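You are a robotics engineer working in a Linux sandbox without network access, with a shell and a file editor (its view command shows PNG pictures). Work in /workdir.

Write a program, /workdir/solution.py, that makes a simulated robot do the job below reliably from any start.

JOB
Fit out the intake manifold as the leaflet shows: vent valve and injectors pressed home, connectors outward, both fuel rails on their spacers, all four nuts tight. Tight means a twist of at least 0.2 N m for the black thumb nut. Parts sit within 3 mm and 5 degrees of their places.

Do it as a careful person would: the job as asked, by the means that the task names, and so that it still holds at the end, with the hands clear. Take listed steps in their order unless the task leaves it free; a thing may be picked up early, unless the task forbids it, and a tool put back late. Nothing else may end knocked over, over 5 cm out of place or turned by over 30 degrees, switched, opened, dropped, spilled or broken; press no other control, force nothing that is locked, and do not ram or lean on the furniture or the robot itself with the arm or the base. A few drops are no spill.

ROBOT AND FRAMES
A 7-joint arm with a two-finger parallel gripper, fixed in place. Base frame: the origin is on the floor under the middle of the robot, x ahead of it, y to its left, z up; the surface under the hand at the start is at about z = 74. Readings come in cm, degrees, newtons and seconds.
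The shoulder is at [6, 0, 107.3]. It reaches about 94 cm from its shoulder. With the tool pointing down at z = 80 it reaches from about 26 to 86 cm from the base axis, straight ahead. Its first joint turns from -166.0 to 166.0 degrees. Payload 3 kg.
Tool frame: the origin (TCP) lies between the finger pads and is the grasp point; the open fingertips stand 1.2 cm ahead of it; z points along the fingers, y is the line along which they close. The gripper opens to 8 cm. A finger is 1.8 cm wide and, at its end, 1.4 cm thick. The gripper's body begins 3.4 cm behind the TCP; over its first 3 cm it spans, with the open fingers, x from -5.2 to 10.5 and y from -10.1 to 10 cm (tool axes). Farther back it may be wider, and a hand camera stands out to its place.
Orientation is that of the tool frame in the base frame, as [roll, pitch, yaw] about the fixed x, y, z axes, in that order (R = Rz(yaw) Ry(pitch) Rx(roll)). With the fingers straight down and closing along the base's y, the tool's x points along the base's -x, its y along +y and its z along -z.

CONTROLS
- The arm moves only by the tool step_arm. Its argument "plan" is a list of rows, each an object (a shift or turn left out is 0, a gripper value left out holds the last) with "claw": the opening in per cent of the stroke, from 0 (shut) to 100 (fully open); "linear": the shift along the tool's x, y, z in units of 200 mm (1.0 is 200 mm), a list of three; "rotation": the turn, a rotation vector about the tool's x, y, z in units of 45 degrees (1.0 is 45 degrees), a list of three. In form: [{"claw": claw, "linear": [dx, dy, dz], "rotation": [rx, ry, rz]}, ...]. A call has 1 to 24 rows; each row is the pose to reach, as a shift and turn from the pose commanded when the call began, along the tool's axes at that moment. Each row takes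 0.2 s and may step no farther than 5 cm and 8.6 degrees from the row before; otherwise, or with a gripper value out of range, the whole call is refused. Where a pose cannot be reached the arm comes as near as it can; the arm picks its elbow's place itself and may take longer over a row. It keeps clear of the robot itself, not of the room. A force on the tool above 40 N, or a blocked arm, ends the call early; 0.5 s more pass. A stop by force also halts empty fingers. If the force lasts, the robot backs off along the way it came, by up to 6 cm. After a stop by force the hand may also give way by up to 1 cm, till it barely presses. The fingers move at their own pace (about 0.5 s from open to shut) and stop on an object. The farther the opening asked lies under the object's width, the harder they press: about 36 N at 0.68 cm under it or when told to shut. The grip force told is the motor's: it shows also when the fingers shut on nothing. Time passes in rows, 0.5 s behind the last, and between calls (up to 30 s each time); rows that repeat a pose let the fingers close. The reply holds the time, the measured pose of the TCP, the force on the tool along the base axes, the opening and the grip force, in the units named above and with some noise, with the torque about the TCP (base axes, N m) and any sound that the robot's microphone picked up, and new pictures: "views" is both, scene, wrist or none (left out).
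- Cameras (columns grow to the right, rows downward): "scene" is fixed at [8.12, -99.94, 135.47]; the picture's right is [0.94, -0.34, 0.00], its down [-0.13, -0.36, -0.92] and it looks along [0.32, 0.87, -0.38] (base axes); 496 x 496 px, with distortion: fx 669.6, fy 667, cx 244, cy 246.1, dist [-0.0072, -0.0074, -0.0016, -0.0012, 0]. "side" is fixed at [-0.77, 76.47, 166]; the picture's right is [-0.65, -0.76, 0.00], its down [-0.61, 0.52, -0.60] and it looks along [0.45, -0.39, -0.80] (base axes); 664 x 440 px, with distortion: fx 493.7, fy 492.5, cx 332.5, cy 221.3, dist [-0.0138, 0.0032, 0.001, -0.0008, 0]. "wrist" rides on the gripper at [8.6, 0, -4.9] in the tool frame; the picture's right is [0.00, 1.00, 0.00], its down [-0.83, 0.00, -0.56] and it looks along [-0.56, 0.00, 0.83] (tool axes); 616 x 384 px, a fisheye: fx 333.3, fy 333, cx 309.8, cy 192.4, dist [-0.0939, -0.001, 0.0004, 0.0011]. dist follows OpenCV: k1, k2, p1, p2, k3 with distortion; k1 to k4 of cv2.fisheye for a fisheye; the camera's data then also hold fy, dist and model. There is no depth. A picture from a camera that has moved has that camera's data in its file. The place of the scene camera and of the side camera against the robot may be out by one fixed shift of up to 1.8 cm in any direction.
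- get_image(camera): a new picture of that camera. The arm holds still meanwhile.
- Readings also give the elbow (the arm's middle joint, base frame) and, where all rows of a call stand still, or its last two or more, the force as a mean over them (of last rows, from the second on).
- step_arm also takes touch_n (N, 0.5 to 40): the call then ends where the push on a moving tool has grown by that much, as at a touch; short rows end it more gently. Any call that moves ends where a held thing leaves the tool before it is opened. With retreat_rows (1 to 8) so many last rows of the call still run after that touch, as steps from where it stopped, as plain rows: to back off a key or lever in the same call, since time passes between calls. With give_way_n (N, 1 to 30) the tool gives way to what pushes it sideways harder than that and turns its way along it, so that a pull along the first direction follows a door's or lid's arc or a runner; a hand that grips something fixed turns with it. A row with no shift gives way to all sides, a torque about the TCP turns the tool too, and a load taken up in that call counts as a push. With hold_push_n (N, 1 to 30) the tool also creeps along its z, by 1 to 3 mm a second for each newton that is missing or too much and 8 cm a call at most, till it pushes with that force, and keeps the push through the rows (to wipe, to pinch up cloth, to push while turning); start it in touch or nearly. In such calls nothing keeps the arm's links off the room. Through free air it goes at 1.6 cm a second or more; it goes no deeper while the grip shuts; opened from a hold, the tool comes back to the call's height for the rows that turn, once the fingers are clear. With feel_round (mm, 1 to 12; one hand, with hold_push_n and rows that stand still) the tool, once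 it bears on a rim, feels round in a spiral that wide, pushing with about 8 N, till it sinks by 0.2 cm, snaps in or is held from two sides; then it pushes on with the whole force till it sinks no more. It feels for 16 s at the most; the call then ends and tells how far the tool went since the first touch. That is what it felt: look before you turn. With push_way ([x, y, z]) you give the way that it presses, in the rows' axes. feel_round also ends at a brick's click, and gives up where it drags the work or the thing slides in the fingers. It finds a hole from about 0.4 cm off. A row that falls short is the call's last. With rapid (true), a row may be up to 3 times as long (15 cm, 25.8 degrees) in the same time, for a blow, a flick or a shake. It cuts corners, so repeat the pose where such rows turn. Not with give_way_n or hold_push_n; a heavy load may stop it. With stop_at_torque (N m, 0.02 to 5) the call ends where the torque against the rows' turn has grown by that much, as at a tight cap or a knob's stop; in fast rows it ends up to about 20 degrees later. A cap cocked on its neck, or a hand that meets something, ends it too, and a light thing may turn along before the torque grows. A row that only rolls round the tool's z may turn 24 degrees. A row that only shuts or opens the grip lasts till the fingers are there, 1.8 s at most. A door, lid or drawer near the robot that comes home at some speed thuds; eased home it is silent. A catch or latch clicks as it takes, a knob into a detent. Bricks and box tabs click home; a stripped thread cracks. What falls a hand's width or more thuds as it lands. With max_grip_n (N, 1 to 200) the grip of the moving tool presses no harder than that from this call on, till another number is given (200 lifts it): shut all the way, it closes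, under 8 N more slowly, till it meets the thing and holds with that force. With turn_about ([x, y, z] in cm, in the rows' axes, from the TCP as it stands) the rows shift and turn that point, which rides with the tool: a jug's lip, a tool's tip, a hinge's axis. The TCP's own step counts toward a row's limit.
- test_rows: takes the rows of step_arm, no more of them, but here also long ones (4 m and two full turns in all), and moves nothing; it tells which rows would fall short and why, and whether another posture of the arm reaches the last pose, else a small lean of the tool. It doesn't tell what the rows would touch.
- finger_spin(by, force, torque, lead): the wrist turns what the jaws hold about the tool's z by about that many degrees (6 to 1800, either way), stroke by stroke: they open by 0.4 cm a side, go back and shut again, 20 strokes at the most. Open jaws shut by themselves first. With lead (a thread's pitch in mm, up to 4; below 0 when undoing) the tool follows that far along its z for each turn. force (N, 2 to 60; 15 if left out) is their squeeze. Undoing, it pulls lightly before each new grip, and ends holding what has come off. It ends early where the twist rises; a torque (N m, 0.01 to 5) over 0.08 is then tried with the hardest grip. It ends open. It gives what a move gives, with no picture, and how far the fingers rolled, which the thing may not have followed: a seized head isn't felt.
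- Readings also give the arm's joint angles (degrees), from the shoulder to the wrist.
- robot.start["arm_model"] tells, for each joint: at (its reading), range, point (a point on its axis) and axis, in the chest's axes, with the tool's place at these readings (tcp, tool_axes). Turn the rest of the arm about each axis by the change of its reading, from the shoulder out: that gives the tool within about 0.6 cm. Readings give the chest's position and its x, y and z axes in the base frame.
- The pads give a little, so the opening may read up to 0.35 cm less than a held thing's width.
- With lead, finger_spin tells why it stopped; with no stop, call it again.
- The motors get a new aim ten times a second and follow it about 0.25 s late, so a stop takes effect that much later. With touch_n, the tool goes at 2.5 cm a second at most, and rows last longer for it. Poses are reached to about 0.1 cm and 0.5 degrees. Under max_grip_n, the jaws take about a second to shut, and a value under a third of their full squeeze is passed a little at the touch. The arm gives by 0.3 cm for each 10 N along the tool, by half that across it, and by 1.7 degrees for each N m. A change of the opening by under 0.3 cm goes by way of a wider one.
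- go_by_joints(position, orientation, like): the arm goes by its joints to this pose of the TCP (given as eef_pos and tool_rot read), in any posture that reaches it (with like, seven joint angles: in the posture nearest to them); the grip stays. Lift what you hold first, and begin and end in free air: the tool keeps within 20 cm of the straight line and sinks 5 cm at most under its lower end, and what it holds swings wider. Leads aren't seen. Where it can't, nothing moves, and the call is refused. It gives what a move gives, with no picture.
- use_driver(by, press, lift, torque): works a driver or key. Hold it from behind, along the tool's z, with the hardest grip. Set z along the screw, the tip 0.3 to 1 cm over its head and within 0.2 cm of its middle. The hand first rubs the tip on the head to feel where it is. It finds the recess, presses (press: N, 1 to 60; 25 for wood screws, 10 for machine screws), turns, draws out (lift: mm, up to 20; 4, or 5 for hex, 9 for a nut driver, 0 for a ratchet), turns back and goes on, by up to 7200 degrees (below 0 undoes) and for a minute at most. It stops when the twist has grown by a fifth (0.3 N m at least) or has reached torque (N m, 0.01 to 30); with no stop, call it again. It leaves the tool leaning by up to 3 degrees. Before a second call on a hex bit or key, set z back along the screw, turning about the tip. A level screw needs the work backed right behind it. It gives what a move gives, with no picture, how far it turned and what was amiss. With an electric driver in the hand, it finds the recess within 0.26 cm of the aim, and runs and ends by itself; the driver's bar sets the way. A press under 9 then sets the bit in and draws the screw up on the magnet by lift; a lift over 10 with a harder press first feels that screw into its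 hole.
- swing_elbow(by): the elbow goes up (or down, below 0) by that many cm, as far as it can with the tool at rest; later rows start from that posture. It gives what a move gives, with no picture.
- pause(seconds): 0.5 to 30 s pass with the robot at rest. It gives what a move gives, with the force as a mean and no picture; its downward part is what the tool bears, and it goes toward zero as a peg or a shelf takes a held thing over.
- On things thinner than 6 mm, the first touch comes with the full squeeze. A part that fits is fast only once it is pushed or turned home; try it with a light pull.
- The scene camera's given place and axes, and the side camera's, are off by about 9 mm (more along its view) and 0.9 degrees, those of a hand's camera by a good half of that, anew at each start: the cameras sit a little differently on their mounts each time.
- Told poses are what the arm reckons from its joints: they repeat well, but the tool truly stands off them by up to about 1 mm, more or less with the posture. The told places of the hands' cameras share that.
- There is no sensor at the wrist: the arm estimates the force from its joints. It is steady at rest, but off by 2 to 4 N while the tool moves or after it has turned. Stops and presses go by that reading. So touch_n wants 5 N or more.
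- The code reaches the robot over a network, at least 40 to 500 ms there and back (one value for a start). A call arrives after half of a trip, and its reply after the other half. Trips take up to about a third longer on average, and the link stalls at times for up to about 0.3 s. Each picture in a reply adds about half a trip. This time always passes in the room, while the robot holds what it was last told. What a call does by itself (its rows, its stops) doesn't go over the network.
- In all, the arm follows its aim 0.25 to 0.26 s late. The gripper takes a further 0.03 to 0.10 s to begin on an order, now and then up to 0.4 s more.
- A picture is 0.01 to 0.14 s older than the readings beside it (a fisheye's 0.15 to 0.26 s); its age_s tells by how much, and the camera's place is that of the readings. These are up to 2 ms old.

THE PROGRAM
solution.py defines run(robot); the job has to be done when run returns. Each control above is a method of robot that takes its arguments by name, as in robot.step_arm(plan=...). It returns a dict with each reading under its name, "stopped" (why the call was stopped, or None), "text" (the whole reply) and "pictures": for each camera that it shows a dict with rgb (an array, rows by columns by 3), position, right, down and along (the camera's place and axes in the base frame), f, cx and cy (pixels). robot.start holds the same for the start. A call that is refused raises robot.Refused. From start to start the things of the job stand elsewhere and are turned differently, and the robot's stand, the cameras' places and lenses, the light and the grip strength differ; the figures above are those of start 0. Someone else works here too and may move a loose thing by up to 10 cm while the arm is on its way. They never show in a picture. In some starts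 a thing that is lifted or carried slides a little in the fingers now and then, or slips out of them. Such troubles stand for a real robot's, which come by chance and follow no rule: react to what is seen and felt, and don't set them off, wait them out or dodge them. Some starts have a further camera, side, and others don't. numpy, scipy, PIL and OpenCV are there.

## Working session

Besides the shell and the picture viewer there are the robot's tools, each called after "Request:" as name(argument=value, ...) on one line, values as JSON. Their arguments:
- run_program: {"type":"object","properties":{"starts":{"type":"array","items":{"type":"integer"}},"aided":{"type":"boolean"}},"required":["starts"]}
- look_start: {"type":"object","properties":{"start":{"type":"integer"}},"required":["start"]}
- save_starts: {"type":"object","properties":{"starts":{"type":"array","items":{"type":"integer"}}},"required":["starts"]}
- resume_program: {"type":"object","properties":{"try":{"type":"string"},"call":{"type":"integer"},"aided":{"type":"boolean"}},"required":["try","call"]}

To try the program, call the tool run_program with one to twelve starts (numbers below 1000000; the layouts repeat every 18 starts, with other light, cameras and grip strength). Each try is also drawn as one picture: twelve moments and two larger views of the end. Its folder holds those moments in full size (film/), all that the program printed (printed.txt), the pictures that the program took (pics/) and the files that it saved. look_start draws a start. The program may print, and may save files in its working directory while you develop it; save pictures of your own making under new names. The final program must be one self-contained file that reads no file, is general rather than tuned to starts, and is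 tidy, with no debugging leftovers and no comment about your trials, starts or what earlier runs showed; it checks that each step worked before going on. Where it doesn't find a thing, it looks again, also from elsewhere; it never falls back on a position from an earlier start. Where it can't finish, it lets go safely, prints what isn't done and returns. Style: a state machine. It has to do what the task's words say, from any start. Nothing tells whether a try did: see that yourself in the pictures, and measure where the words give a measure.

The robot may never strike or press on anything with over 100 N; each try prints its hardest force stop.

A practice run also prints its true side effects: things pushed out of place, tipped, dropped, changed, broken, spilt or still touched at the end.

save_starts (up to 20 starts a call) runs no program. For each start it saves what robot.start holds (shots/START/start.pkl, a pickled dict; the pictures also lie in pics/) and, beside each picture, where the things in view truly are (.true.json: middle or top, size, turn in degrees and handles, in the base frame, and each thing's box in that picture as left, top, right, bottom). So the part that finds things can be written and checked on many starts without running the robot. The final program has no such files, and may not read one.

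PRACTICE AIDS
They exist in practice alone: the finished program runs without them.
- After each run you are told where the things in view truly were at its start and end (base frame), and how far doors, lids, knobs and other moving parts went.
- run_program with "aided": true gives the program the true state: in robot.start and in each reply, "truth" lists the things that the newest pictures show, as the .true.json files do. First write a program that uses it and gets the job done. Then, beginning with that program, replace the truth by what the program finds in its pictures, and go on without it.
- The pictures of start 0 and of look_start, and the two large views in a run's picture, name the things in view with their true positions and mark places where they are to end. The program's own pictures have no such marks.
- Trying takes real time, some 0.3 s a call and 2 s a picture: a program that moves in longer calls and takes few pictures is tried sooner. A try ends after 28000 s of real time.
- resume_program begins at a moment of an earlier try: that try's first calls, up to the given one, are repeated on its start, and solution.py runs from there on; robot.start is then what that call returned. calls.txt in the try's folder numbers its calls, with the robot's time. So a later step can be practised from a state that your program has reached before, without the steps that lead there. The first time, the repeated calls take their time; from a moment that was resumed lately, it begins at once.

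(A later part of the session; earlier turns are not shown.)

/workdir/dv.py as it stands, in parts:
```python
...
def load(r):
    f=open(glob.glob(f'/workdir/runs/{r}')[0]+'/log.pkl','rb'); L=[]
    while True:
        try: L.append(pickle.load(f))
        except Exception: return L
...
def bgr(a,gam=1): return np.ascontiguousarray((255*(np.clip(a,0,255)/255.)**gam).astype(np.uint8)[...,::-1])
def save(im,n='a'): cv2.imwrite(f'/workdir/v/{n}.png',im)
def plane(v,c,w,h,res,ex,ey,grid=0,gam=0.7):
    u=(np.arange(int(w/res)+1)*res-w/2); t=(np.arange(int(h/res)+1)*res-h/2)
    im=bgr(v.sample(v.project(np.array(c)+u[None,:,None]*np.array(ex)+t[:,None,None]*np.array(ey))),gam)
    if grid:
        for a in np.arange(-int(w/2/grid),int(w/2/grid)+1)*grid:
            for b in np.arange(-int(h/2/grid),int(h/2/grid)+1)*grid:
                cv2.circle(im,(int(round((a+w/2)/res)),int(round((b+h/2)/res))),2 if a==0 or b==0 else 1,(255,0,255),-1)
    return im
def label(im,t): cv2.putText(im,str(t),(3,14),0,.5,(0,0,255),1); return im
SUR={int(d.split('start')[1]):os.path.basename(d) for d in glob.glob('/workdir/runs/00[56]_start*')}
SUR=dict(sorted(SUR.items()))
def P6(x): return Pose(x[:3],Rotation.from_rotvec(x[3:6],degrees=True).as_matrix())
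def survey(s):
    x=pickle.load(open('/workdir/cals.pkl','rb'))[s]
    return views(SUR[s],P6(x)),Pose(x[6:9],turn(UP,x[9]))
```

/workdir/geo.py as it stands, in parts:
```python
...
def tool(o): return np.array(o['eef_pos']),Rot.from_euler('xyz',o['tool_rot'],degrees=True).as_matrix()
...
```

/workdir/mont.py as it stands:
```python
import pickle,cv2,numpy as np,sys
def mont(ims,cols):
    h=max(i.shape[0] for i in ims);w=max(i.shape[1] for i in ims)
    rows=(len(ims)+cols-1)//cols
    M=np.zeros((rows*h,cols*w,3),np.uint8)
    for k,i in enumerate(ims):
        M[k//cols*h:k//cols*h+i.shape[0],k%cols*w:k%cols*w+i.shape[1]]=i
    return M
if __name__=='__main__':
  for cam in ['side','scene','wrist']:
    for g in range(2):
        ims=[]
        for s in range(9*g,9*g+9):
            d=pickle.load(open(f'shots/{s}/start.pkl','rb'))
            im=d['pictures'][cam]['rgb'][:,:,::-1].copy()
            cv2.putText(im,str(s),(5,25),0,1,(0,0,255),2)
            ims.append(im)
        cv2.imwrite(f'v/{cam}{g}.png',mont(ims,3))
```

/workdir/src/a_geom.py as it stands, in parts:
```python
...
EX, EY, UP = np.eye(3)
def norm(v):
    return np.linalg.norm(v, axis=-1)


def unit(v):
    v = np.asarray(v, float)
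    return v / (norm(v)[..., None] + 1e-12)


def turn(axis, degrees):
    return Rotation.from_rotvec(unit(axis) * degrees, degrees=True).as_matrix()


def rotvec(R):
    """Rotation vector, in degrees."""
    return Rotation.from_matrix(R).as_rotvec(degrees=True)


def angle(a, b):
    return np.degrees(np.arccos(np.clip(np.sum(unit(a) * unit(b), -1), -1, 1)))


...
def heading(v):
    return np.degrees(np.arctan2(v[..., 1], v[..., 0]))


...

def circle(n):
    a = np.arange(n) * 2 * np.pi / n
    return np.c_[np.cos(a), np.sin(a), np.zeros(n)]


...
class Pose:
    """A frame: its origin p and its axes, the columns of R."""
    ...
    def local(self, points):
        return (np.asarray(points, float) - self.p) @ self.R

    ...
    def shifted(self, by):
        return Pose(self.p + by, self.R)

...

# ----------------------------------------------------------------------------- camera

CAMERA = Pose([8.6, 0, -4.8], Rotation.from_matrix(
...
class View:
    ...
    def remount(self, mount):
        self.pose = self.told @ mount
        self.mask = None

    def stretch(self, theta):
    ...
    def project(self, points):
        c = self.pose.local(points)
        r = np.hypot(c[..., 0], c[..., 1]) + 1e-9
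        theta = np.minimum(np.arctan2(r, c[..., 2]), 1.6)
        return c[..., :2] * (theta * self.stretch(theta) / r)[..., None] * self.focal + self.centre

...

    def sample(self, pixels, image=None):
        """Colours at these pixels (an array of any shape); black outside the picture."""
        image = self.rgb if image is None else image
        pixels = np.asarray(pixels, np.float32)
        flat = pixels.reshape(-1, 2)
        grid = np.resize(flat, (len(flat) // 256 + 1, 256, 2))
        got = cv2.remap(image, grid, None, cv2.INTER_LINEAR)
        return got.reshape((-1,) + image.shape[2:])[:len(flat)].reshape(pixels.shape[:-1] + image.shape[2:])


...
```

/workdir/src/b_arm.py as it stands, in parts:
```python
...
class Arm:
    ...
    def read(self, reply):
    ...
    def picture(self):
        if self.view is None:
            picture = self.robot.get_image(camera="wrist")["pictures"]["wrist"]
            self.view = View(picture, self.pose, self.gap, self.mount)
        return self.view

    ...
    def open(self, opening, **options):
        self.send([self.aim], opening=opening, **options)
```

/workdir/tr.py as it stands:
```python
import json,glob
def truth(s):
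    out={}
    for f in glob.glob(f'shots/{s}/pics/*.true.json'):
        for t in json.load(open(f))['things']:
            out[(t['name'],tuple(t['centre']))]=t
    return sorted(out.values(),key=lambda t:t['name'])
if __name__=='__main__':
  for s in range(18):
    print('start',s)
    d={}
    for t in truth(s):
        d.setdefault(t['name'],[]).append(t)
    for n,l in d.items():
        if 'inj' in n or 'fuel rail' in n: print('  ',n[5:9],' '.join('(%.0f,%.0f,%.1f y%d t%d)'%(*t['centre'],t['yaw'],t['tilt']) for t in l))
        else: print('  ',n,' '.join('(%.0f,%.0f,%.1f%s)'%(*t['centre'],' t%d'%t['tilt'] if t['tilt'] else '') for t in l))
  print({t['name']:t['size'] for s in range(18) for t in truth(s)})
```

```bash
cd /workdir && for d in runs/011_*; do cat $d/probe.txt; echo; done
```

```text
(-1.9, 0) 3.7 ; (-2.5, 0) 9.0 ; (-3.1, 0) 4.6 ; (-3.8, 0) 4.6 ; (-4.6, 0) 4.6 ; (-5.3, 0) 4.6 ; (-6, 0) 9.5 free; (-7.5, 0) 9.4 free; (-1.9, 2) 3.6 ; (-2.5, 2) 9.0 ; (-3.1, 2) 9.5 free; (-3.8, 2) 9.6 free; (-4.6, 2) 9.6 free; (-5.3, 2) 9.5 free; (-6, 2) 9.6 free; (-7.5, 2) 9.6 free; (-1.9, 4) 3.7 ; (-2.5, 4) 6.9 ; (-3.1, 4) 6.9 ; (-3.8, 4) 6.8 ; (-4.6, 4) 9.5 free; (-5.3, 4) 9.5 free; (-6, 4) 9.6 free; (-7.5, 4) 9.6 free; (-1.9, 7) 3.7 ; (-2.5, 7) 6.8 ; (-3.1, 7) 6.8 ; (-3.8, 7) 6.9 ; (-4.6, 7) 9.5 free; (-5.3, 7) 9.5 free; (-6, 7) 9.5 free; (-7.5, 7) 9.5 free; 
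(-1.9, -2) 3.7 ; (-2.5, -2) 8.9 ; (-3.1, -2) 9.5 free; (-3.8, -2) 9.5 free; (-4.6, -2) 9.5 free; (-5.3, -2) 9.5 free; (-6, -2) 9.5 free; (-7.5, -2) 9.5 free; (-1.9, -4) 3.8 ; (-2.5, -4) 6.9 ; (-3.1, -4) 6.9 ; (-3.8, -4) 6.9 ; (-4.6, -4) 9.6 free; (-5.3, -4) 9.5 free; (-6, -4) 9.5 free; (-7.5, -4) 9.5 free; (-1.9, -7) 4.4 ; (-2.5, -7) 6.9 ; (-3.1, -7) 6.9 ; (-3.8, -7) 6.9 ; (-4.6, -7) 9.5 free; (-5.3, -7) 9.5 free; (-6, -7) 9.6 free; (-7.5, -7) 9.5 free; (-1.9, 9) 3.8 ; (-2.5, 9) 8.5 ; (-3.1, 9) 8.5 ; (-3.8, 9) 9.0 ; (-4.6, 9) 9.5 free; (-5.3, 9) 9.5 free; (-6, 9) 9.5 free; (-7.5, 9) 9.5 free; 
(2.2, 0) 8.9 ; (2.8, 0) 8.9 ; (3.5, 0) 8.7 ; (4.5, 0) 8.2 ; (6, 0) 7.6 ; (8.6, 0) 5.5 ; (11, 0) 9.5 free; (2.2, 2.3) 8.5 ; (2.8, 2.3) 9.5 free; (3.5, 2.3) 8.7 ; (4.5, 2.3) 9.5 free; (6, 2.3) 9.4 free; (8.6, 2.3) 9.5 free; (11, 2.3) 9.5 free; (2.2, -2.3) 8.7 ; (2.8, -2.3) 9.0 ; (3.5, -2.3) 9.6 free; (4.5, -2.3) 9.5 free; (6, -2.3) 9.5 free; (8.6, -2.3) 9.5 free; (11, -2.3) 9.5 free; (2.2, 5) 6.9 ; (2.8, 5) 6.9 ; (3.5, 5) 6.8 ; (4.5, 5) 9.6 free; (6, 5) 9.5 free; (8.6, 5) 9.5 free; (11, 5) 9.6 free; 
```

```bash
cd /workdir
cat > g8.py <<'E'
from dv import *
ims=[]
for s in SUR:
    V,M=survey(s); v=[v for v in V if v.tag=='scan2'][0]
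    g=np.median(v.sample(v.project(M([[u,w,9.2] for u in range(-17,18,2) for w in(-1.2,1.2,-3.9,3.9)]))),0); print(s,g,end='; ')
    v=[v for v in V if v.tag=='sur4'][0]
    ims.append(label(cv2.resize(bgr(v.rgb/g*120),None,fx=.62,fy=.62,interpolation=cv2.INTER_AREA),s))
save(mont(ims,4))
E
python g8.py
```

```text
0 [107.84 111.94 112.94]; 1 [65.62 69.76 65.78]; 2 [85.5  92.62 99.18]; 3 [103.87 105.32 108.99]; 4 [80.58 83.   83.86]; 5 [88.18 85.82 75.81]; 6 [92.84 88.18 82.35]; 7 [ 87.93 100.38 107.94]; 8 [92.54 93.83 90.35]; 9 [87.99 94.82 97.08]; 10 [77.78 80.69 78.71]; 11 [105.51 106.83 107.47]; 12 [120.41 115.34 110.14]; 14 [79.86 81.47 80.58]; 
```

View /workdir/v/a.png

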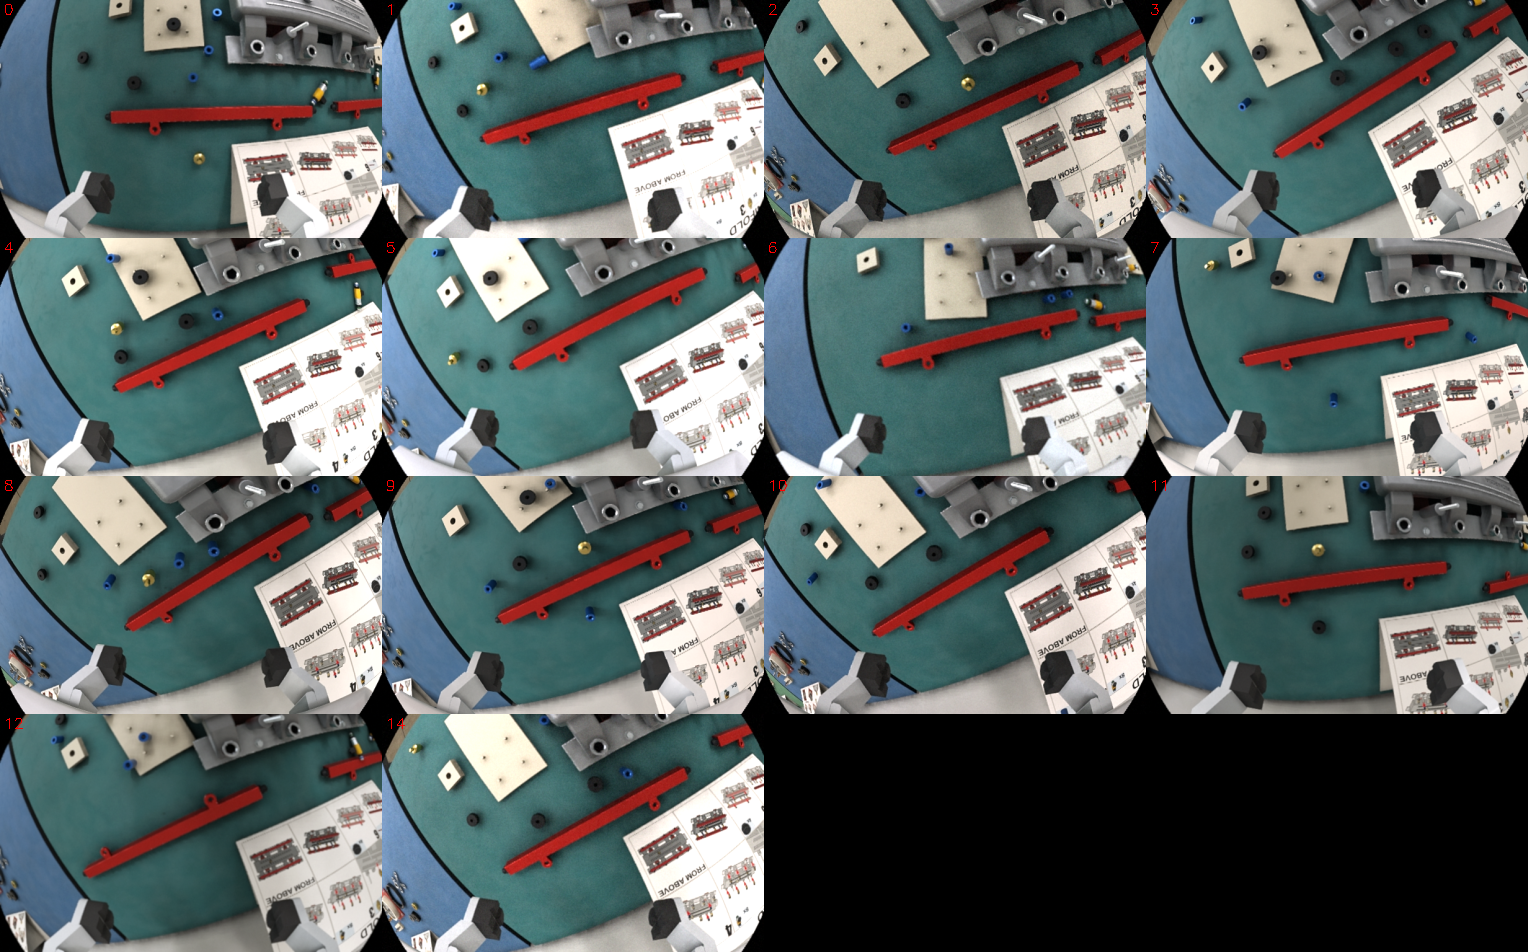

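```bash
cd /workdir && cat > g8.py <<'E'
from dv import *
from tr import truth
D={}
for s in SUR:
    V,M=survey(s); v=[v for v in V if v.tag=='scan2'][0]
    g=np.median(v.sample(v.project(M([[u,w,9.2] for u in range(-17,18,2) for w in(-1.2,1.2,-3.9,3.9)]))),0)
    m=v.sample(v.project(M([[u,w,0.2] for u in range(-25,26,1) for w in(-17,-15.5,17,19)])))/g
    gain=90/np.median(m[:,1])/g
    D.setdefault('mat',[]).append(np.median(m,0)*g*gain)
    for t in truth(s):
        c=np.array(t['centre'])
        for v in V[2:]:
            u=v.project(c)
            if 30<u[0]<580 and 20<u[1]<290 and unit(v.pose.p-c)[2]>0.8 and 'inj' not in t['name']:
                r={'rail spacer':0.55,'black thumb nut':0.8,'fuel rail':0.3}[t['name']]
                px=v.sample(v.project(c+circle(12)*r))*gain
                if t['name']=='fuel rail': px=px[np.argsort(-px[:,0])[:2]]
                D.setdefault(t['name'],[]).append(np.median(px,0))
for k,l in D.items():
    l=np.array(l); r,g,b=l.T; print(k,len(l),np.percentile(l,[3,50,97],0).round().tolist(),'g-r',np.percentile((g-r)/l.max(1),[3,50,97]),'b-g',np.percentile((b-g)/l.max(1),[3,50,97]))
V,M=survey(4); Dv={v.tag:v for v in V}; M.p[2]=74
ims=[plane(Dv['sur1'],M([-29,0,2]),18,26,0.06,M.R[:,0],-M.R[:,1],grid=2),plane(Dv['sur5'],M([32,0,0.8]),26,26,0.06,M.R[:,0],-M.R[:,1],grid=2)]
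L=load(SUR[4])[0]['pictures']
ims+=[cv2.resize(bgr(L['scene']['rgb'][100:330,270:496]),(434,434)),bgr(Dv['sur2'].rgb[:,:434],.7)]
save(mont(ims,4))
E
python g8.py
```

```text
mat 14 [[55.0, 90.0, 83.0], [63.0, 90.0, 88.0], [77.0, 90.0, 90.0]] g-r [0.14 0.3  0.38] b-g [-0.08 -0.02 -0.  ]
black thumb nut 102 [[29.0, 30.0, 30.0], [44.0, 45.0, 46.0], [61.0, 62.0, 64.0]] g-r [-0.02  0.02  0.07] b-g [-0.03  0.02  0.05]
fuel rail 54 [[105.0, 20.0, 17.0], [186.0, 39.0, 34.0], [221.0, 54.0, 49.0]] g-r [-0.81 -0.79 -0.72] b-g [-0.04 -0.03 -0.02]
rail spacer 176 [[7.0, 32.0, 62.0], [26.0, 64.0, 111.0], [199.0, 199.0, 205.0]] g-r [-0.01  0.32  0.43] b-g [-0.    0.44  0.52]
```

View /workdir/v/a.png

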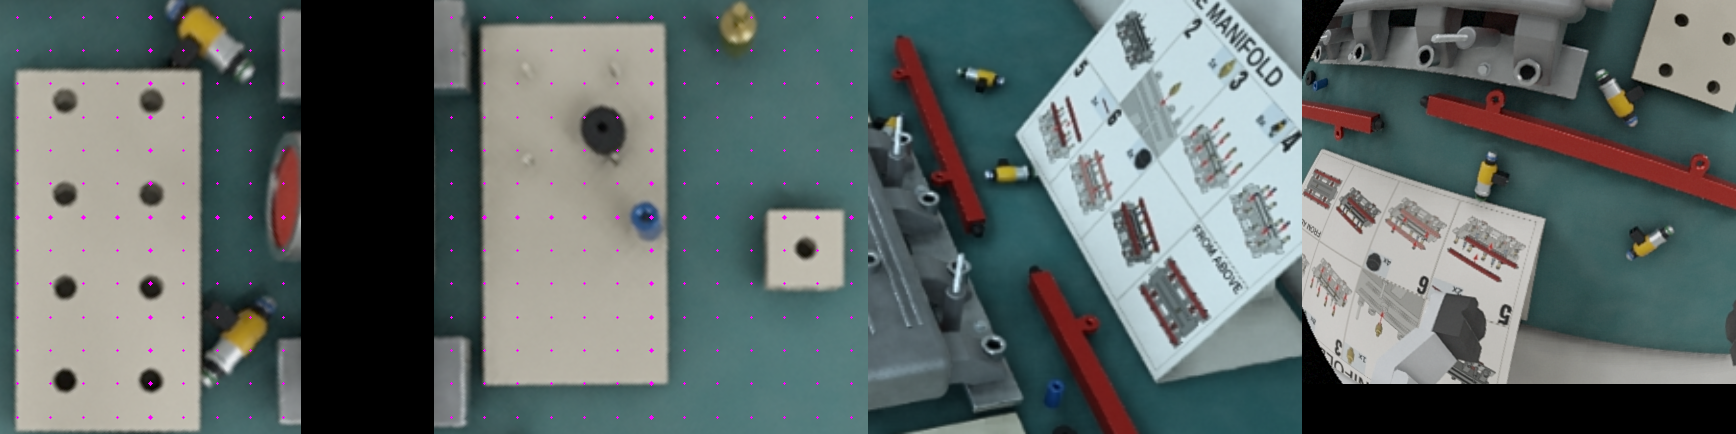

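```bash
cd /workdir && python - <<'E'
s=open('src/a_geom.py').read()
s=s.replace('''def circle(n):''','''def ramp(x, zero, one):
    return np.clip((x - zero) / (one - zero), 0, 1)


def circle(n):''')
s=s.replace('''        self.pose = self.told @ mount
        self.mask = None
''','''        self.pose = self.told @ mount
''')
s=s.replace('''    def sample(self, pixels, image=None):
        """Colours at these pixels (an array of any shape); black outside the picture."""
        image = self.rgb if image is None else image
        pixels = np.asarray(pixels, np.float32)
        flat = pixels.reshape(-1, 2)
        grid = np.resize(flat, (len(flat) // 256 + 1, 256, 2))
        got = cv2.remap(image, grid, None, cv2.INTER_LINEAR)
        return got.reshape((-1,) + image.shape[2:])[:len(flat)].reshape(pixels.shape[:-1] + image.shape[2:])
''','''    def holds(self, pixels):
        """Which pixels lie inside the picture and the lens's circle."""
        size = np.array(self.rgb.shape[1::-1])
        return np.all((pixels > 4) & (pixels < size - 5), -1) & (norm(pixels - self.centre) < 0.5 * size[0])

    def sample(self, pixels):
        """Colours at these pixels (an array of any shape); black outside the picture."""
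        pixels = np.asarray(pixels, np.float32)
        flat = pixels.reshape(-1, 2)
        grid = np.resize(flat, (len(flat) // 256 + 1, 256, 2))
        got = cv2.remap(self.rgb, grid, None, cv2.INTER_LINEAR)
        return got.reshape(-1, 3)[:len(flat)].reshape(pixels.shape[:-1] + (3,))
''')
s=s.replace('''# ----------------------------------------------------------------------------- camera
''','''def stack(poses):
    return np.array([o.p for o in poses]), np.array([o.R for o in poses])


# ----------------------------------------------------------------------------- camera
''')
open('src/a_geom.py','w').write(s)
E
cat > src/c_shapes.py <<'E'
# ----------------------------------------------------------------------------- shapes

YELLOW, BRASS, RED, BLUE, GREEN, BLACK, METAL, BRIGHT, WOOD, PAPER, MAT, OTHER = range(12)


def evidence(rgb):
    """How much balanced colours look like each of the materials above, from 0 to 1."""
    r, g, b = np.moveaxis(rgb, -1, 0)
    top, least = np.maximum(np.maximum(r, g), b) + 10, np.minimum(np.minimum(r, g), b)
    warm, teal, gold = (r - b) / top, (g - r) / top, (g - b) / top
    tint = np.maximum(abs(warm), abs(teal))
    return np.stack([
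        ramp(gold, 0.22, 0.42) * ramp(teal, 0.12, 0),
        ramp(gold, 0.14, 0.26) * ramp(warm, -0.02, 0.1) * ramp(teal, -0.45, -0.3),
        ramp(teal, -0.3, -0.55) * ramp(gold, 0.3, 0.15),
        ramp(gold, -0.1, -0.28) * ramp(warm, -0.25, -0.45),
        ramp(gold, 0.1, 0.22) * ramp(teal, 0.1, 0.25),
        ramp(top, 105, 70) * ramp(tint, 0.2, 0.08),
        ramp(top, 60, 130) * ramp(tint, 0.28, 0.12),
        ramp(least, 40, 280),
        ramp(least, 80, 120) * ramp(warm, 0.04, 0.1) * ramp(gold, 0.3, 0.2),
        ramp(least, 80, 130) * ramp(tint, 0.22, 0.12),
        ramp(teal, 0.06, 0.13) * ramp(abs(gold), 0.2, 0.12),
        0 * top], -1)


class Shape:
    """A thing's outside, made of turned outlines and blocks.

    turned: (x, y, [(radius, z, material up to here), ...]), from the foot round to the top
    blocks: (middle, half sizes, material)
    rods:   (middle, half length, radius), the bulk of the turned parts for keeping clear
    """

    def __init__(self, name, turned=(), blocks=(), rods=(), key=OTHER, rests=(), grain=0.25):
        self.name, self.key, self.grain = name, key, grain
        self.round = not blocks
        self.bands = np.array([(x, y, *a[:2], b[0], b[1] + 1e-3 * (a[1] == b[1]), b[2])
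                               for x, y, line in turned for a, b in zip(line, line[1:])]).reshape(-1, 7)
        self.blocks = np.array([(*middle, *half, material) for middle, half, material in blocks]).reshape(-1, 7)
        self.solids = np.array([(*middle, *half, 0) for middle, half, _ in blocks]
                               + [(*middle, 0, 0, half, radius) for middle, half, radius in rods])
        self.rims, self.skin = [], []
        for band in self.bands:
            self.cover_band(*band)
        for block in self.blocks:
            self.cover_block(block[:3], block[3:6], block[6])
        self.rims, self.skin = np.unique(np.round(self.rims, 2), axis=0), np.array(self.skin)
        self.points = self.rims[:, :3]
        self.middle = (self.points.min(0) + self.points.max(0)) / 2
        self.height = self.points[:, 2].max()
        marked = self.skin[self.skin[:, 6] == key, :3]
        self.mark = marked.mean(0) if len(marked) else self.middle
        self.rests = [np.eye(3), *rests]

    def cover_band(self, x, y, r0, z0, r1, z1, material):
        for r, z in ((r0, z0), (r1, z1)):
            self.rims += [(x + r * c, y + r * s, z, -s, c, 0) for c, s, _ in circle(4 * int(1.6 * r / self.grain + 1)) if r]
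        length = np.hypot(r1 - r0, z1 - z0)
        count = int(length * (r0 + r1) * np.pi / (2 * self.grain) ** 2) + 1
        for k in range(count):
            t, c, s = (k + 0.5) / count, np.cos(2.4 * len(self.skin)), np.sin(2.4 * len(self.skin))
            r, out = r0 + t * (r1 - r0), (z1 - z0) / length
            self.skin.append((x + r * c, y + r * s, z0 + t * (z1 - z0), out * c, out * s, (r0 - r1) / length, material))

    def cover_block(self, middle, half, material):
        def steps(size, pitch):
            count = int(2 * size / pitch) + 1
            return ((np.arange(count) + 0.5) / count * 2 - 1) * size

        for k in range(3):
            (a, b, c), (ha, hb, hc) = np.roll(np.eye(3), k, 0), np.roll(half, k)
            for side in (-1, 1):
                self.rims += [(*(middle + t * a + side * hb * b + other * hc * c), *a)
                              for other in (-1, 1) for t in steps(ha, min(self.grain, ha / 2))]
                self.skin += [(*(middle + side * ha * a + s * b + t * c), *(side * a), material)
                              for s in steps(hb, 2.2 * self.grain) for t in steps(hc, 2.2 * self.grain)]

    def outline(self, eye):
        """Points, with directions, on all rims and on the flanks of turned parts as seen from eye."""
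        found = [self.rims]
        for x, y, r0, z0, r1, z1, _ in self.bands:
            away = eye[:2] - (x, y)
            share = (r0 + (r1 - r0) * (eye[2] - z0) / (z1 - z0)) / (norm(away) + 1e-9)
            count = int(abs(z1 - z0) / self.grain + 0.7)
            if abs(share) < 1 and count:
                t = (np.arange(count)[:, None] + 0.5) / count
                for a in np.arctan2(away[1], away[0]) + np.arccos(share) * np.array([-1, 1]):
                    foot, top = (np.array([x + r * np.cos(a), y + r * np.sin(a), z]) for r, z in ((r0, z0), (r1, z1)))
                    found.append(np.c_[foot + t * (top - foot), np.tile(unit(top - foot), (count, 1))])
        found = np.concatenate(found)
        return found[:, :3], found[:, 3:]

    def cast(self, eye, rays):
        """How far each ray goes until it meets the shape, and which material it meets."""
        x, y, r0, z0, r1, z1, material = self.bands.T
        dx, dy, dz = rays.T[:, :, None]
        slope = (r1 - r0) / (z1 - z0)
        radius, x, y = r0 + slope * (eye[2] - z0), eye[0] - x, eye[1] - y
        a, b = dx ** 2 + dy ** 2 - (slope * dz) ** 2 + 1e-12, x * dx + y * dy - radius * slope * dz
        square = b * b - a * (x * x + y * y - radius ** 2)
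        depths = [np.full((len(rays), 1), 1e5)]
        for sign in (-1, 1):
            t = (sign * np.sqrt(np.maximum(square, 0)) - b) / a
            z = eye[2] + t * dz
            depths.append(np.where((square > 0) & (t > 0) & ((z - z0) * (z - z1) <= 0), t, np.inf))
        depths.append(enter_boxes(eye - self.blocks[:, :3], rays[:, None], self.blocks[:, 3:6]))
        depths = np.concatenate(depths, 1)
        return depths.min(1), np.r_[OTHER, material, material, self.blocks[:, 6]].astype(int)[depths.argmin(1)]


def enter_boxes(eye, rays, half):
    """How far rays go until they enter boxes; all is given in the boxes' own frames."""
    inverse = 1 / (rays + 1e-12)
    middle, spread = -eye * inverse, half * abs(inverse)
    near, far = (middle - spread).max(-1), (middle + spread).min(-1)
    return np.where((near < far) & (near > 0), near, np.inf)


def slab(name, x, y, z, **more):
    return Shape(name, blocks=[((0, 0, z / 2), (x / 2, y / 2, z / 2), WOOD)], key=WOOD, grain=0.7, **more)


# The manifold's frame: on the bench under its middle, x from the throttle to the blind end.
PITCH, PORT_ROW, STUD_ROW = 11.18, 10.2, 7.8
PORTS = np.array([[k * PITCH, side * PORT_ROW, 6.2] for side in (-1, 1) for k in (-1.5, -0.5, 0.5, 1.5)])
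POSTS = np.array([[k * PITCH, side * STUD_ROW, 9.0] for side in (-1, 1) for k in (-1, 1)])
VENT = np.array([6.0, 0.0, 10.2])
STUD_TOP = 14.5
LEDGE = np.array([20.0, 0.0, 9.0])  # the upper edge of the plenum's blind end

LYING, UPENDED = turn(EY, 90), turn(EY, 180)

MANIFOLD = Shape(
    "manifold",
    turned=[(x, y, [(1.2, z - 1.2), (1.2, z, OTHER), (0.85, z, BRIGHT), (0.66, z - 0.2, METAL),
                    (0.66, z - 1.2, BLACK), (0, z - 1.19, BLACK)]) for x, y, z in [*PORTS, VENT]]
    + [(x, y, [(0.95, 1.8), (0.95, z, OTHER), (0.3, z, OTHER), (0.3, z + 0.7, OTHER), (0.3, STUD_TOP - 0.08, BRIGHT),
               (0.22, STUD_TOP, BRIGHT), (0, STUD_TOP, BRIGHT)]) for x, y, z in POSTS],
    rods=[((x, y, z - 1.2), 1.2, 1.2) for x, y, z in [*PORTS, VENT]]
    + [((x, y, z / 2), z / 2, 0.95) for x, y, z in POSTS] + [((x, y, STUD_TOP - 3), 3, 0.3) for x, y, _ in POSTS])
CASTING = Shape(
    "casting",
    blocks=[((0, 0, 5.5), (20, 5, 3.5), METAL), ((-21.5, 0, 5.5), (1.5, 2.8, 2.8), METAL)]
    + [((0, side * 9.85, 0.9), (21.2, 2.55, 0.9), METAL) for side in (-1, 1)]
    + [((x, np.sign(y) * at, top / 2 + 0.9), (2.2, half, top / 2 - 0.9), METAL)
       for x, y, _ in PORTS for at, half, top in ((6, 1.1, 7.2), (8, 0.9, 6), (10.4, 1.6, 4))], grain=9)
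INJECTOR = Shape(
    "injector",
    turned=[(0, 0, [(0, 0), (0.44, 0, METAL), (0.54, 0.12, METAL), (0.54, 0.36, METAL), (0.66, 0.52, GREEN),
                    (0.56, 0.7, GREEN), (0.6, 1.25, BLACK), (0.95, 1.25, METAL), (0.95, 1.55, METAL),
                    (0.85, 1.55, METAL), (0.85, 2.8, METAL), (0.95, 2.8, YELLOW), (0.95, 4.9, YELLOW),
                    (0.66, 5.2, YELLOW), (0.6, 5.88, BLACK), (0.68, 6.08, BLUE), (0.54, 6.25, BLUE),
                    (0.54, 6.5, METAL), (0.44, 6.6, METAL), (0, 6.6, METAL)])],
    blocks=[((0, 1.7, 3.9), (0.75, 0.95, 0.6), BLACK)],
    rods=[((0, 0, 3.3), 3.3, 0.65), ((0, 0, 3.2), 1.95, 0.95)], key=YELLOW,
    rests=[LYING @ turn(UP, roll) for roll in (-10, 90, 190)] + [turn(EX, -58)])
VALVE = Shape(
    "vent valve",
    turned=[(0, 0, [(0, 0), (0.45, 0, BRASS), (0.6, 0.2, BRASS), (0.6, 1.2, BRASS), (1.0, 1.2, BRASS),
                    (1.0, 3.0, BRASS), (0.35, 3.3, BRASS), (0.35, 3.8, BRASS), (0.42, 3.8, BRASS),
                    (0.32, 4.6, BRASS), (0, 4.6, BRASS)])],
    rods=[((0, 0, 2.3), 2.3, 0.45), ((0, 0, 2.15), 0.95, 1.0)], key=BRASS, rests=[LYING])
SPACER = Shape(
    "spacer",
    turned=[(0, 0, [(0, 0), (0.74, 0, BLUE), (0.8, 0.06, BLUE), (0.8, 2.94, BLUE), (0.74, 3, BLUE), (0, 3, BLUE)])],
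    rods=[((0, 0, 1.5), 1.5, 0.8)], key=BLUE, rests=[LYING], grain=0.18)
NUT = Shape(
    "nut",
    turned=[(0, 0, [(0, 0), (0.8, 0, BLACK), (0.8, 0.6, BLACK), (1.28, 0.65, BLACK), (1.28, 1.6, BLACK),
                    (1.18, 1.7, BLACK), (0, 1.7, BLACK)])],
    rods=[((0, 0, 0.85), 0.85, 1.3)], key=BLACK, rests=[LYING, UPENDED], grain=0.2)
EARS = np.array([[k * PITCH, STUD_ROW - PORT_ROW, 1.2] for k in (-1, 1)])
RAIL = Shape(
    "fuel rail",
    turned=[(x, y, [(0.38, z), (1.0, z, RED), (1.0, z + 0.8, RED), (0.38, z + 0.8, RED), (0.38, z, RED)])
            for x, y, z in EARS],
    blocks=[((0, 0, 1.2), (20.1, 1.1, 1.2), RED)] + [((x, y + 0.85, z + 0.4), (1, 0.45, 0.4), RED) for x, y, z in EARS]
    + [((side * 20.6, 0, 1.2), (0.5, 0.6, 0.6), BLACK) for side in (-1, 1)],
    rods=[((x, y, z + 0.4), 0.4, 1.0) for x, y, z in EARS], key=RED, grain=0.4)
RACK = slab("injector rack", 11.1, 21.6, 2.0)
BOARD = slab("peg board", 11.1, 21.6, 0.8)
BLOCK = slab("valve block", 4.6, 4.6, 1.8)
PEG = Shape("peg", turned=[(0, 0, [(0.25, 0), (0.25, 1.2, WOOD)])], rods=[((0, 0, 0.6), 0.6, 0.25)])


E
cat > src/d_world.py <<'E'
# ------------------------------------------------------------------------------ world

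class Thing:
    def __init__(self, shape, pose):
        self.shape, self.pose = shape, pose
        self.seat = None    # where it is fitted
        self.failed = []    # grasps that did not work

    @property
    def middle(self):
        return self.pose(self.shape.middle)


def hand_boxes(gap):
    """The hand's bulk in the tool frame, as rows of middle and half sizes. The fingers come first."""
    spans = [((-x, x), side * (gap / 2 + np.array(y)), z) for x, y, z in
             ((0.9, (0, 1.4), (-0.8, 1.2)), (0.95, (0.1, 1.85), (-1.6, -0.8)), (1.05, (0.3, 2.55), (-3.4, -1.6)))
             for side in (-1, 1)]
    spans += [((-2, 2), (-10.1, 10.1), (-9, -3.4)), ((-5.3, -2), (-1.7, 1.7), (-9, -4.5)),
              ((-4.3, 4.3), (-10, 10), (-12, -6.7)), ((6.3, 10.6), (-2, 2), (-9, -3.4)),
              ((2, 6.5), (-2, 2), (-10, -7.4)), ((-9, 5), (-5.5, 5.5), (-24, -10))]
    spans = np.array(spans)
    return np.c_[spans.mean(2), np.ptp(spans, axis=2) / 2]


def solids_of(things):
    """Middles, axes, half sizes and radii of all the boxes and rods of these things."""
    middles = np.concatenate([t.pose(t.shape.solids[:, :3]) for t in things])
    axes = np.concatenate([[t.pose.R] * len(t.shape.solids) for t in things])
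    sizes = np.concatenate([t.shape.solids[:, 3:] for t in things])
    return middles, axes, sizes[:, :3], sizes[:, 3]


def clearance(poses, boxes, things, enough=2.0):
    """For each pose the gap between boxes that ride on it and the things; negative where they overlap."""
    p, R = stack(poses)
    middles, axes, half, radius = solids_of(things)
    bounds = half + radius[:, None] * [1, 1, 0]
    least = np.full(len(p), enough)
    for box in boxes:
        between = (p + R @ box[:3])[:, None] - middles
        rough = norm(np.maximum(abs(np.einsum("psi,sij->psj", between, axes)) - bounds, 0)) - norm(box[3:6])
        i, k = np.nonzero(rough < least[:, None])
        own = np.swapaxes(R[i], 1, 2) @ axes[k]
        offset = np.einsum("ni,nij->nj", between[i, k], axes[k])
        crossed = np.cross(own[:, :, None], np.eye(3)).reshape(-1, 9, 3)
        lines = unit(np.concatenate([own, np.broadcast_to(np.eye(3), own.shape), crossed + 1e-6], 1))
        gaps = (abs(lines @ offset[..., None]) - abs(lines) @ half[k][..., None])[..., 0]
        gaps -= radius[k, None] * norm(lines[..., :2]) + abs(lines @ np.swapaxes(own, 1, 2)) @ box[3:6]
        np.minimum.at(least, i, gaps.max(1, initial=-99))
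    return least


def lowest(poses, boxes):
    p, R = stack(poses)
    return p[:, 2] + (R[:, 2] @ boxes[:, :3].T - abs(R[:, 2]) @ boxes[:, 3:6].T).min(1)


class World:
    """What is known to be on the bench."""

    def __init__(self, frame):
        self.manifold, self.casting = Thing(MANIFOLD, frame), Thing(CASTING, frame)
        self.things = [self.manifold, self.casting]

    @property
    def frame(self):
        return self.manifold.pose

    @property
    def bench(self):
        return self.frame.p[2]

    def others(self, *skipped):
        return [t for t in self.things if t not in skipped]

    def loose(self, shape):
        return [t for t in self.things if t.shape is shape and t.seat is None]

    def floor(self, point):
        """Height of what a thing at this point would lie on."""
        middles, axes, half, _ = solids_of([t for t in self.things if t.shape in (CASTING, RACK, BOARD, BLOCK)])
        drop = enter_boxes(np.einsum("si,sij->sj", point - middles, axes), -axes[:, 2], half).min()
        return max(self.bench, point[2] - drop)

    def shows(self, view, points, skipped=()):
        """Which points lie in the picture with neither a finger nor a known thing in front."""
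        seen = view.holds(view.project(points))
        if not seen.any():
            return seen
        eye = view.pose.p
        rays = points[seen] - eye
        fingers = hand_boxes(view.gap)[:6]
        free = enter_boxes(view.tool.local(eye) - fingers[:, :3], (rays @ view.tool.R)[:, None], fingers[:, 3:] + 0.1).min(1) > 1
        middles, axes, half, radius = solids_of(self.others(*skipped))
        half = half + radius[:, None] * [0.9, 0.9, 0]
        cone = angle(rays, rays.mean(0)).max() + np.degrees(np.arcsin(np.minimum(1, norm(half) / norm(middles - eye))))
        for k in np.nonzero((angle(middles - eye, rays.mean(0)) < cone) | (norm(half) > norm(middles - eye)))[0]:
            free &= enter_boxes((eye - middles[k]) @ axes[k], rays @ axes[k], half[k]) > 1 - 0.3 / norm(rays)
        seen[seen] = free
        return seen


E
cat > src/e_vision.py <<'E'
# ----------------------------------------------------------------------------- vision

FREE = (0.6, 0.6, 0.6, 20, 20, 20)       # how far a pose may be off: cm along, degrees about x, y, z
RESTING = (0.6, 0.6, 0.03, 0.5, 0.5, 20)


class Sight:
    """Fits shapes to pictures, by the colours within their outlines and the edges along them."""

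    def __init__(self, world, view):
        self.world = world
        grey = np.median(self.spread(view, range(-17, 18, 2), (-3.9, -1.2, 1.2, 3.9), LEDGE[2]), 0)
        mat = np.median(self.spread(view, range(-25, 26), (-17, -15.5, 17, 19), 0), 0)
        self.gain = (90 * grey[1] / mat[1] / grey).astype(np.float32)

    def spread(self, view, xs, ys, z):
        points = self.world.frame([(x, y, z) for x in xs for y in ys])
        return view.sample(view.project(points[self.world.shows(view, points)]))

    def materials(self, view, points):
        return evidence(view.sample(view.project(points)) * self.gain)

    def edges(self, shape, pose, view, reach, skipped):
        """Outline points in sight, each with its normal in the picture, the way to its edge, and a weight."""
        eye = pose.local(view.pose.p)
        points, along = shape.outline(eye)
        keep = self.world.shows(view, pose(points), skipped)
        points, along = points[keep], along[keep]
        aside = 0.02 * unit(np.cross(along, points - eye))
        (near, before), (far, behind) = (shape.cast(eye, unit(points + side * aside - eye)) for side in (-1, 1))
        keep = (before != behind) & (abs(np.minimum(near, far) - norm(points - eye)) < 0.3)
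        points, aside, before, behind = pose(points[keep]), aside[keep] @ pose.R.T, before[keep], behind[keep]
        if not len(points):
            return points, np.zeros((0, 2)), np.zeros(0), np.zeros(0)
        pixels = view.project(points)
        normals = unit(view.project(points + 0.01 * along[keep] @ pose.R.T) - pixels) @ [[0, 1], [-1, 0]]
        normals *= np.sign(np.sum(normals * (view.project(points + aside) - pixels), 1))[:, None]
        span = np.maximum(2.0, reach * view.focal[0] / norm(points - view.pose.p))
        offsets = np.arange(-int(2 * span.max()) - 5, int(2 * span.max()) + 6) / 2
        lines = pixels[:, None] + offsets[:, None] * normals[:, None]
        beside = (normals @ [[0, 1], [-1, 0]])[:, None]
        rgb = cv2.GaussianBlur((view.sample(lines + 0.6 * beside) + view.sample(lines - 0.6 * beside)) / 2 * self.gain, (5, 1), 1)
        looks, row = evidence(rgb), np.arange(len(points))
        lean = looks[row, :, before] - looks[row, :, behind]
        step = np.clip(lean[:, 1:-9] - lean[:, 9:-1], 0, 0.6) / 0.6
        slope = norm(rgb[:, 5:-3] - rgb[:, 3:-5])
        left, mid, right, offsets = slope[:, :-2], slope[:, 1:-1], slope[:, 2:], offsets[5:-5]
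        merit = step * mid / (mid + 4) * ((mid >= left) & (mid > right))
        k = np.argmax(merit * np.maximum(0, 1 - 0.6 * (offsets / span[:, None]) ** 2), 1)
        left, mid, right = left[row, k], mid[row, k], right[row, k]
        fine = np.clip((left - right) / (left - 2 * mid + right - 1e-6), -1, 1) / 4
        return points, normals, offsets[k] + fine, merit[row, k]

    def equations(self, shape, pose, view, reach, skipped):
        """How each edge's miss (pixels) shrinks with a shift of its point; the misses; the weights."""
        points, normals, miss, weight = self.edges(shape, pose, view, reach, skipped)
        moved = view.project(points[:, None] + 0.01 * np.eye(3)) - view.project(points)[:, None]
        return points, np.sum(moved * normals[:, None], 2) / 0.01, miss, weight

    @staticmethod
    def solve(J, miss, weight, gone, give):
        """A step that explains the misses, heedless of stray edges, with gone so far and give in all."""
        step, stiff = np.zeros(J.shape[1]), 3 / np.square(give)
        wide = max(1.0, np.sqrt(np.sum(weight * miss ** 2) / (weight.sum() + 1e-9)))
        for scale in np.geomspace(1.5 * wide, 0.6 * wide ** 0.7, 6):
            w = weight / (1 + ((miss - J @ step) / scale) ** 2)
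            step = np.linalg.solve(J.T @ (J * w[:, None]) + np.diag(stiff), J.T @ (w * miss) - stiff * gone)
        return step

    def fit(self, shape, pose, views, give, skipped=(), axes=np.eye(3), reaches=(0.5, 0.3, 0.15, 0.1)):
        """The pose nearby at which the shape's outline lies on the pictures' edges."""
        gone = np.zeros(6)
        for reach in reaches:
            found = [self.equations(shape, pose, view, reach, skipped) for view in views]
            points, pull, miss, weight = (np.concatenate(column) for column in zip(*found))
            middle = pose(shape.middle)
            J = np.c_[pull @ axes, np.radians(np.cross(points - middle, pull)) @ axes]
            step = self.solve(J, miss, weight, gone, give)
            gone += step
            pose = pose.turned(turn(axes @ step[3:], norm(step[3:])), middle).shifted(axes @ step[:3])
        return pose

    def calibrate(self, views, mount):
        """Fits the manifold's frame and the camera's mount together. Returns the mount."""
        world, gone = self.world, np.zeros(12)
        give = (2, 2, 2, 0.01, 0.01, 5, 1, 1, 1, 1, 1, 1)
        for reach in (0.5, 0.3, 0.2, 0.1, 0.1):
            rows = []
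            for view in views:
                points, pull, miss, weight = self.equations(MANIFOLD, world.frame, view, reach, [world.manifold])
                rows.append((np.c_[pull, np.radians(np.cross(points - world.frame.p, pull)), -pull @ view.pose.R,
                                   -np.radians(np.cross(points - view.pose.p, pull)) @ view.pose.R], miss, weight))
            step = self.solve(*(np.concatenate(column) for column in zip(*rows)), gone, give)
            gone += step
            world.manifold.pose = world.casting.pose = Pose(world.frame.p + step[:3], turn(UP, step[5]) @ world.frame.R)
            mount = mount @ Pose(step[6:9], turn(step[9:], norm(step[9:])))
            for view in views:
                view.remount(mount)
        return mount

    def match(self, shape, pose, views, skipped=()):
        """How well the pictures bear out a pose, from 0 to 1, and in how many whole pictures' worth it shows."""
        total, shown = 0.0, 1e-6
        for view in views:
            eye = pose.local(view.pose.p)
            skin = shape.skin[np.sum(unit(eye - shape.skin[:, :3]) * shape.skin[:, 3:6], 1) > 0.3, :3]
            seen = self.world.shows(view, pose(skin), skipped)
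            if seen.sum() > 3:
                material = shape.cast(eye, unit(skin[seen] - eye))[1]
                inside = self.materials(view, pose(skin[seen]))[np.arange(seen.sum()), material].mean()
                _, _, miss, weight = self.edges(shape, pose, view, 0.15, skipped)
                slack = max(1.0, 0.07 * view.focal[0] / norm(eye - shape.middle))
                along = np.sum(np.minimum(1, 2 * weight) / (1 + (miss / slack) ** 4)) / (len(miss) + 1)
                total, shown = total + seen.mean() * np.sqrt(inside * along), shown + seen.mean()
        return total / shown, shown

    def glance(self, shape, poses, views, skipped=()):
        """A rough match for many poses about one place."""
        p, R = stack(poses)
        skin = shape.skin[::len(shape.skin) // 110 + 1]
        points = p[:, None] + skin[:, :3] @ np.swapaxes(R, 1, 2)
        normals = skin[:, 3:6] @ np.swapaxes(R, 1, 2)
        total = weight = 1e-6
        for view in views:
            pixels = view.project(points)
            low = np.maximum(0, pixels.min((0, 1)).astype(int))
            high = np.maximum(low, pixels.max((0, 1)).astype(int)) + 2
            looks = evidence(view.rgb[low[1]:high[1], low[0]:high[0]] * self.gain)
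            if looks.size:
                x, y = np.moveaxis(np.clip(np.round(pixels - low).astype(int), 0, np.array(looks.shape[1::-1]) - 1), -1, 0)
                facing = ramp(np.sum(unit(view.pose.p - p)[:, None] * normals, 2), 0.1, 0.7) * view.holds(pixels)
                total = total + np.sum(facing * looks[y, x, skin[:, 6].astype(int)], 1)
                weight = weight + facing.sum(1)
        return total / weight


E
cat >> dv.py <<'E'
def overlay(si,shape,pose,v,skipped=(),size=300,half=None,gam=.75,im=None):
    pts,n,miss,w=si.edges(shape,pose,v,0.15,skipped); u=v.project(pts); c=v.project(pose(shape.middle))
    half=half or max(20,1.15*abs(v.project(pose(shape.points))-c).max()); k=size/2/half
    A=np.array([[k,0,size/2-k*c[0]],[0,k,size/2-k*c[1]]])
    im=cv2.warpAffine(bgr(v.rgb*si.gain,gam),A,(size,size),flags=cv2.INTER_CUBIC)
    for p,m,ww in zip(u@A[:,:2].T+A[:,2],miss,w): cv2.circle(im,(int(p[0]*16),int(p[1]*16)),12,(255,0,255) if ww>.3 and abs(m)<1.5 else (0,0,255),-1,cv2.LINE_AA,4)
    return im
E
cat > g8.py <<'E'
from dv import *
import time
out={}
for s in SUR:
    V,M=survey(s); V=[v for v in V if v.tag!='shut']; x=pickle.load(open('cals.pkl','rb'))[s]
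    t=time.time(); w=World(M.shifted(0.3*UP)); si=Sight(w,[v for v in V if v.tag=='scan2'][0])
    m=si.calibrate(V,P6(x)); a=np.r_[m.p,rotvec(m.R),w.frame.p,heading(w.frame.R[:,0])]; out[s]=a
    e=[si.edges(MANIFOLD,w.frame,v,.1,[w.manifold]) for v in V]; mi=np.concatenate([i[2] for i in e]); ww=np.concatenate([i[3] for i in e])
    m=si.calibrate([v for v in V if v.tag[:3]!='sur'],m); b=np.r_[m.p,rotvec(m.R),w.frame.p,heading(w.frame.R[:,0])]
    print(s,a,(a-x)[[0,1,2,6,7]],(b-a)[[0,1,2,6,7,8]],len(mi),np.median(abs(mi[ww>.3])).round(2),round(time.time()-t,1))
pickle.dump(out,open('cals2.pkl','wb'))
E
python g8.py
```

```text
0 [  0.6    0.36  -0.2   -0.11  -0.48   0.09  50.94  24.13  74.13 -89.86] [ 0.03 -0.01 -0.01 -0.01 -0.  ] [ 0.04  0.05 -0.04  0.   -0.    0.04] 9138 0.38 2.3
1 [  0.26  -0.18   0.87  -0.25   0.13   0.05  40.14  38.85  74.08 -45.03] [ 0.09 -0.16 -0.06 -0.01 -0.02] [-0.    0.08 -0.04 -0.   -0.01  0.02] 9236 0.41 2.3
2 [  0.07  -0.19  -0.17  -0.57  -0.13   0.1   57.92  28.19  74.09 -45.05] [-0.02 -0.06  0.05  0.    0.01] [-0.08  0.04  0.01 -0.01  0.   -0.04] 8680 0.47 1.9
3 [  -0.51    0.26   -1.13   -0.45    0.19    0.03   24.67  -47.41   74.16 -135.08] [-0.01  0.03  0.   -0.01 -0.  ] [-0.04  0.01  0.02  0.01  0.   -0.02] 9138 0.38 2.0
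4 [  0.19   0.07   0.38  -0.03   0.35  -0.3   47.43  31.85  74.16 -45.01] [ 0.01  0.03 -0.04 -0.   -0.  ] [-0.   -0.03  0.04  0.   -0.   -0.02] 9456 0.37 2.1
5 [  0.66   0.05  -1.78  -0.62   0.28   0.33  50.91  28.25  74.13 -45.05] [-0.04 -0.04 -0.05 -0.   -0.02] [-0.11  0.03  0.01 -0.    0.01  0.  ] 8812 0.39 2.0
6 [  0.18  -0.08  -0.77  -0.07  -0.11  -0.47  40.92  13.99  74.05 -90.  ] [-0.06  0.07 -0.03 -0.02 -0.01] [-0.12  0.1  -0.19  0.   -0.    0.19] 8101 0.44 1.8
7 [ -0.07   0.26  -0.08  -0.44   0.47  -0.16  33.27  45.89  74.08 -45.03] [-0.01  0.06 -0.02 -0.01  0.  ] [-0.01  0.01  0.07  0.01 -0.01 -0.08] 9250 0.4 2.2
8 [ -0.12   0.26  -0.91  -0.15  -0.05  -0.88  54.41  17.65  74.09 -45.  ] [-0.01  0.   -0.09  0.   -0.  ] [-0.08  0.13 -0.06 -0.   -0.    0.06] 8944 0.39 2.2
9 [  0.04   0.06  -0.72  -0.1    0.59   0.45  47.4   31.74  74.12 -45.04] [-0.03 -0.   -0.05 -0.    0.  ] [-0.09  0.05  0.   -0.   -0.    0.01] 9223 0.39 2.1
10 [ -0.47   0.36   0.38  -0.2   -0.21  -0.13  56.01 -21.02  74.19 -90.  ] [-0.04 -0.06 -0.03  0.    0.  ] [-0.12  0.1  -0.1   0.   -0.    0.08] 9124 0.44 2.1
11 [  -0.37    0.1     1.33   -0.27   -0.07    0.2    53.05  -19.12   74.17 -135.07] [ 0.01  0.01 -0.01 -0.01  0.  ] [ 0.01  0.07 -0.03 -0.   -0.    0.04] 8938 0.38 2.2
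12 [  0.16   0.03   0.71   0.1    0.37   0.41  40.36  31.93  74.19 -45.02] [ 0.04 -0.01  0.02 -0.02 -0.03] [-0.11 -0.06 -0.03  0.01  0.    0.04] 8369 0.44 2.1
14 [ -0.06  -0.33   0.23  -0.8   -0.09  -0.25  50.91  21.16  74.05 -45.08] [ 0.01  0.01 -0.08 -0.   -0.  ] [ 0.01  0.07 -0.05 -0.01 -0.01  0.05] 9160 0.35 2.1
```

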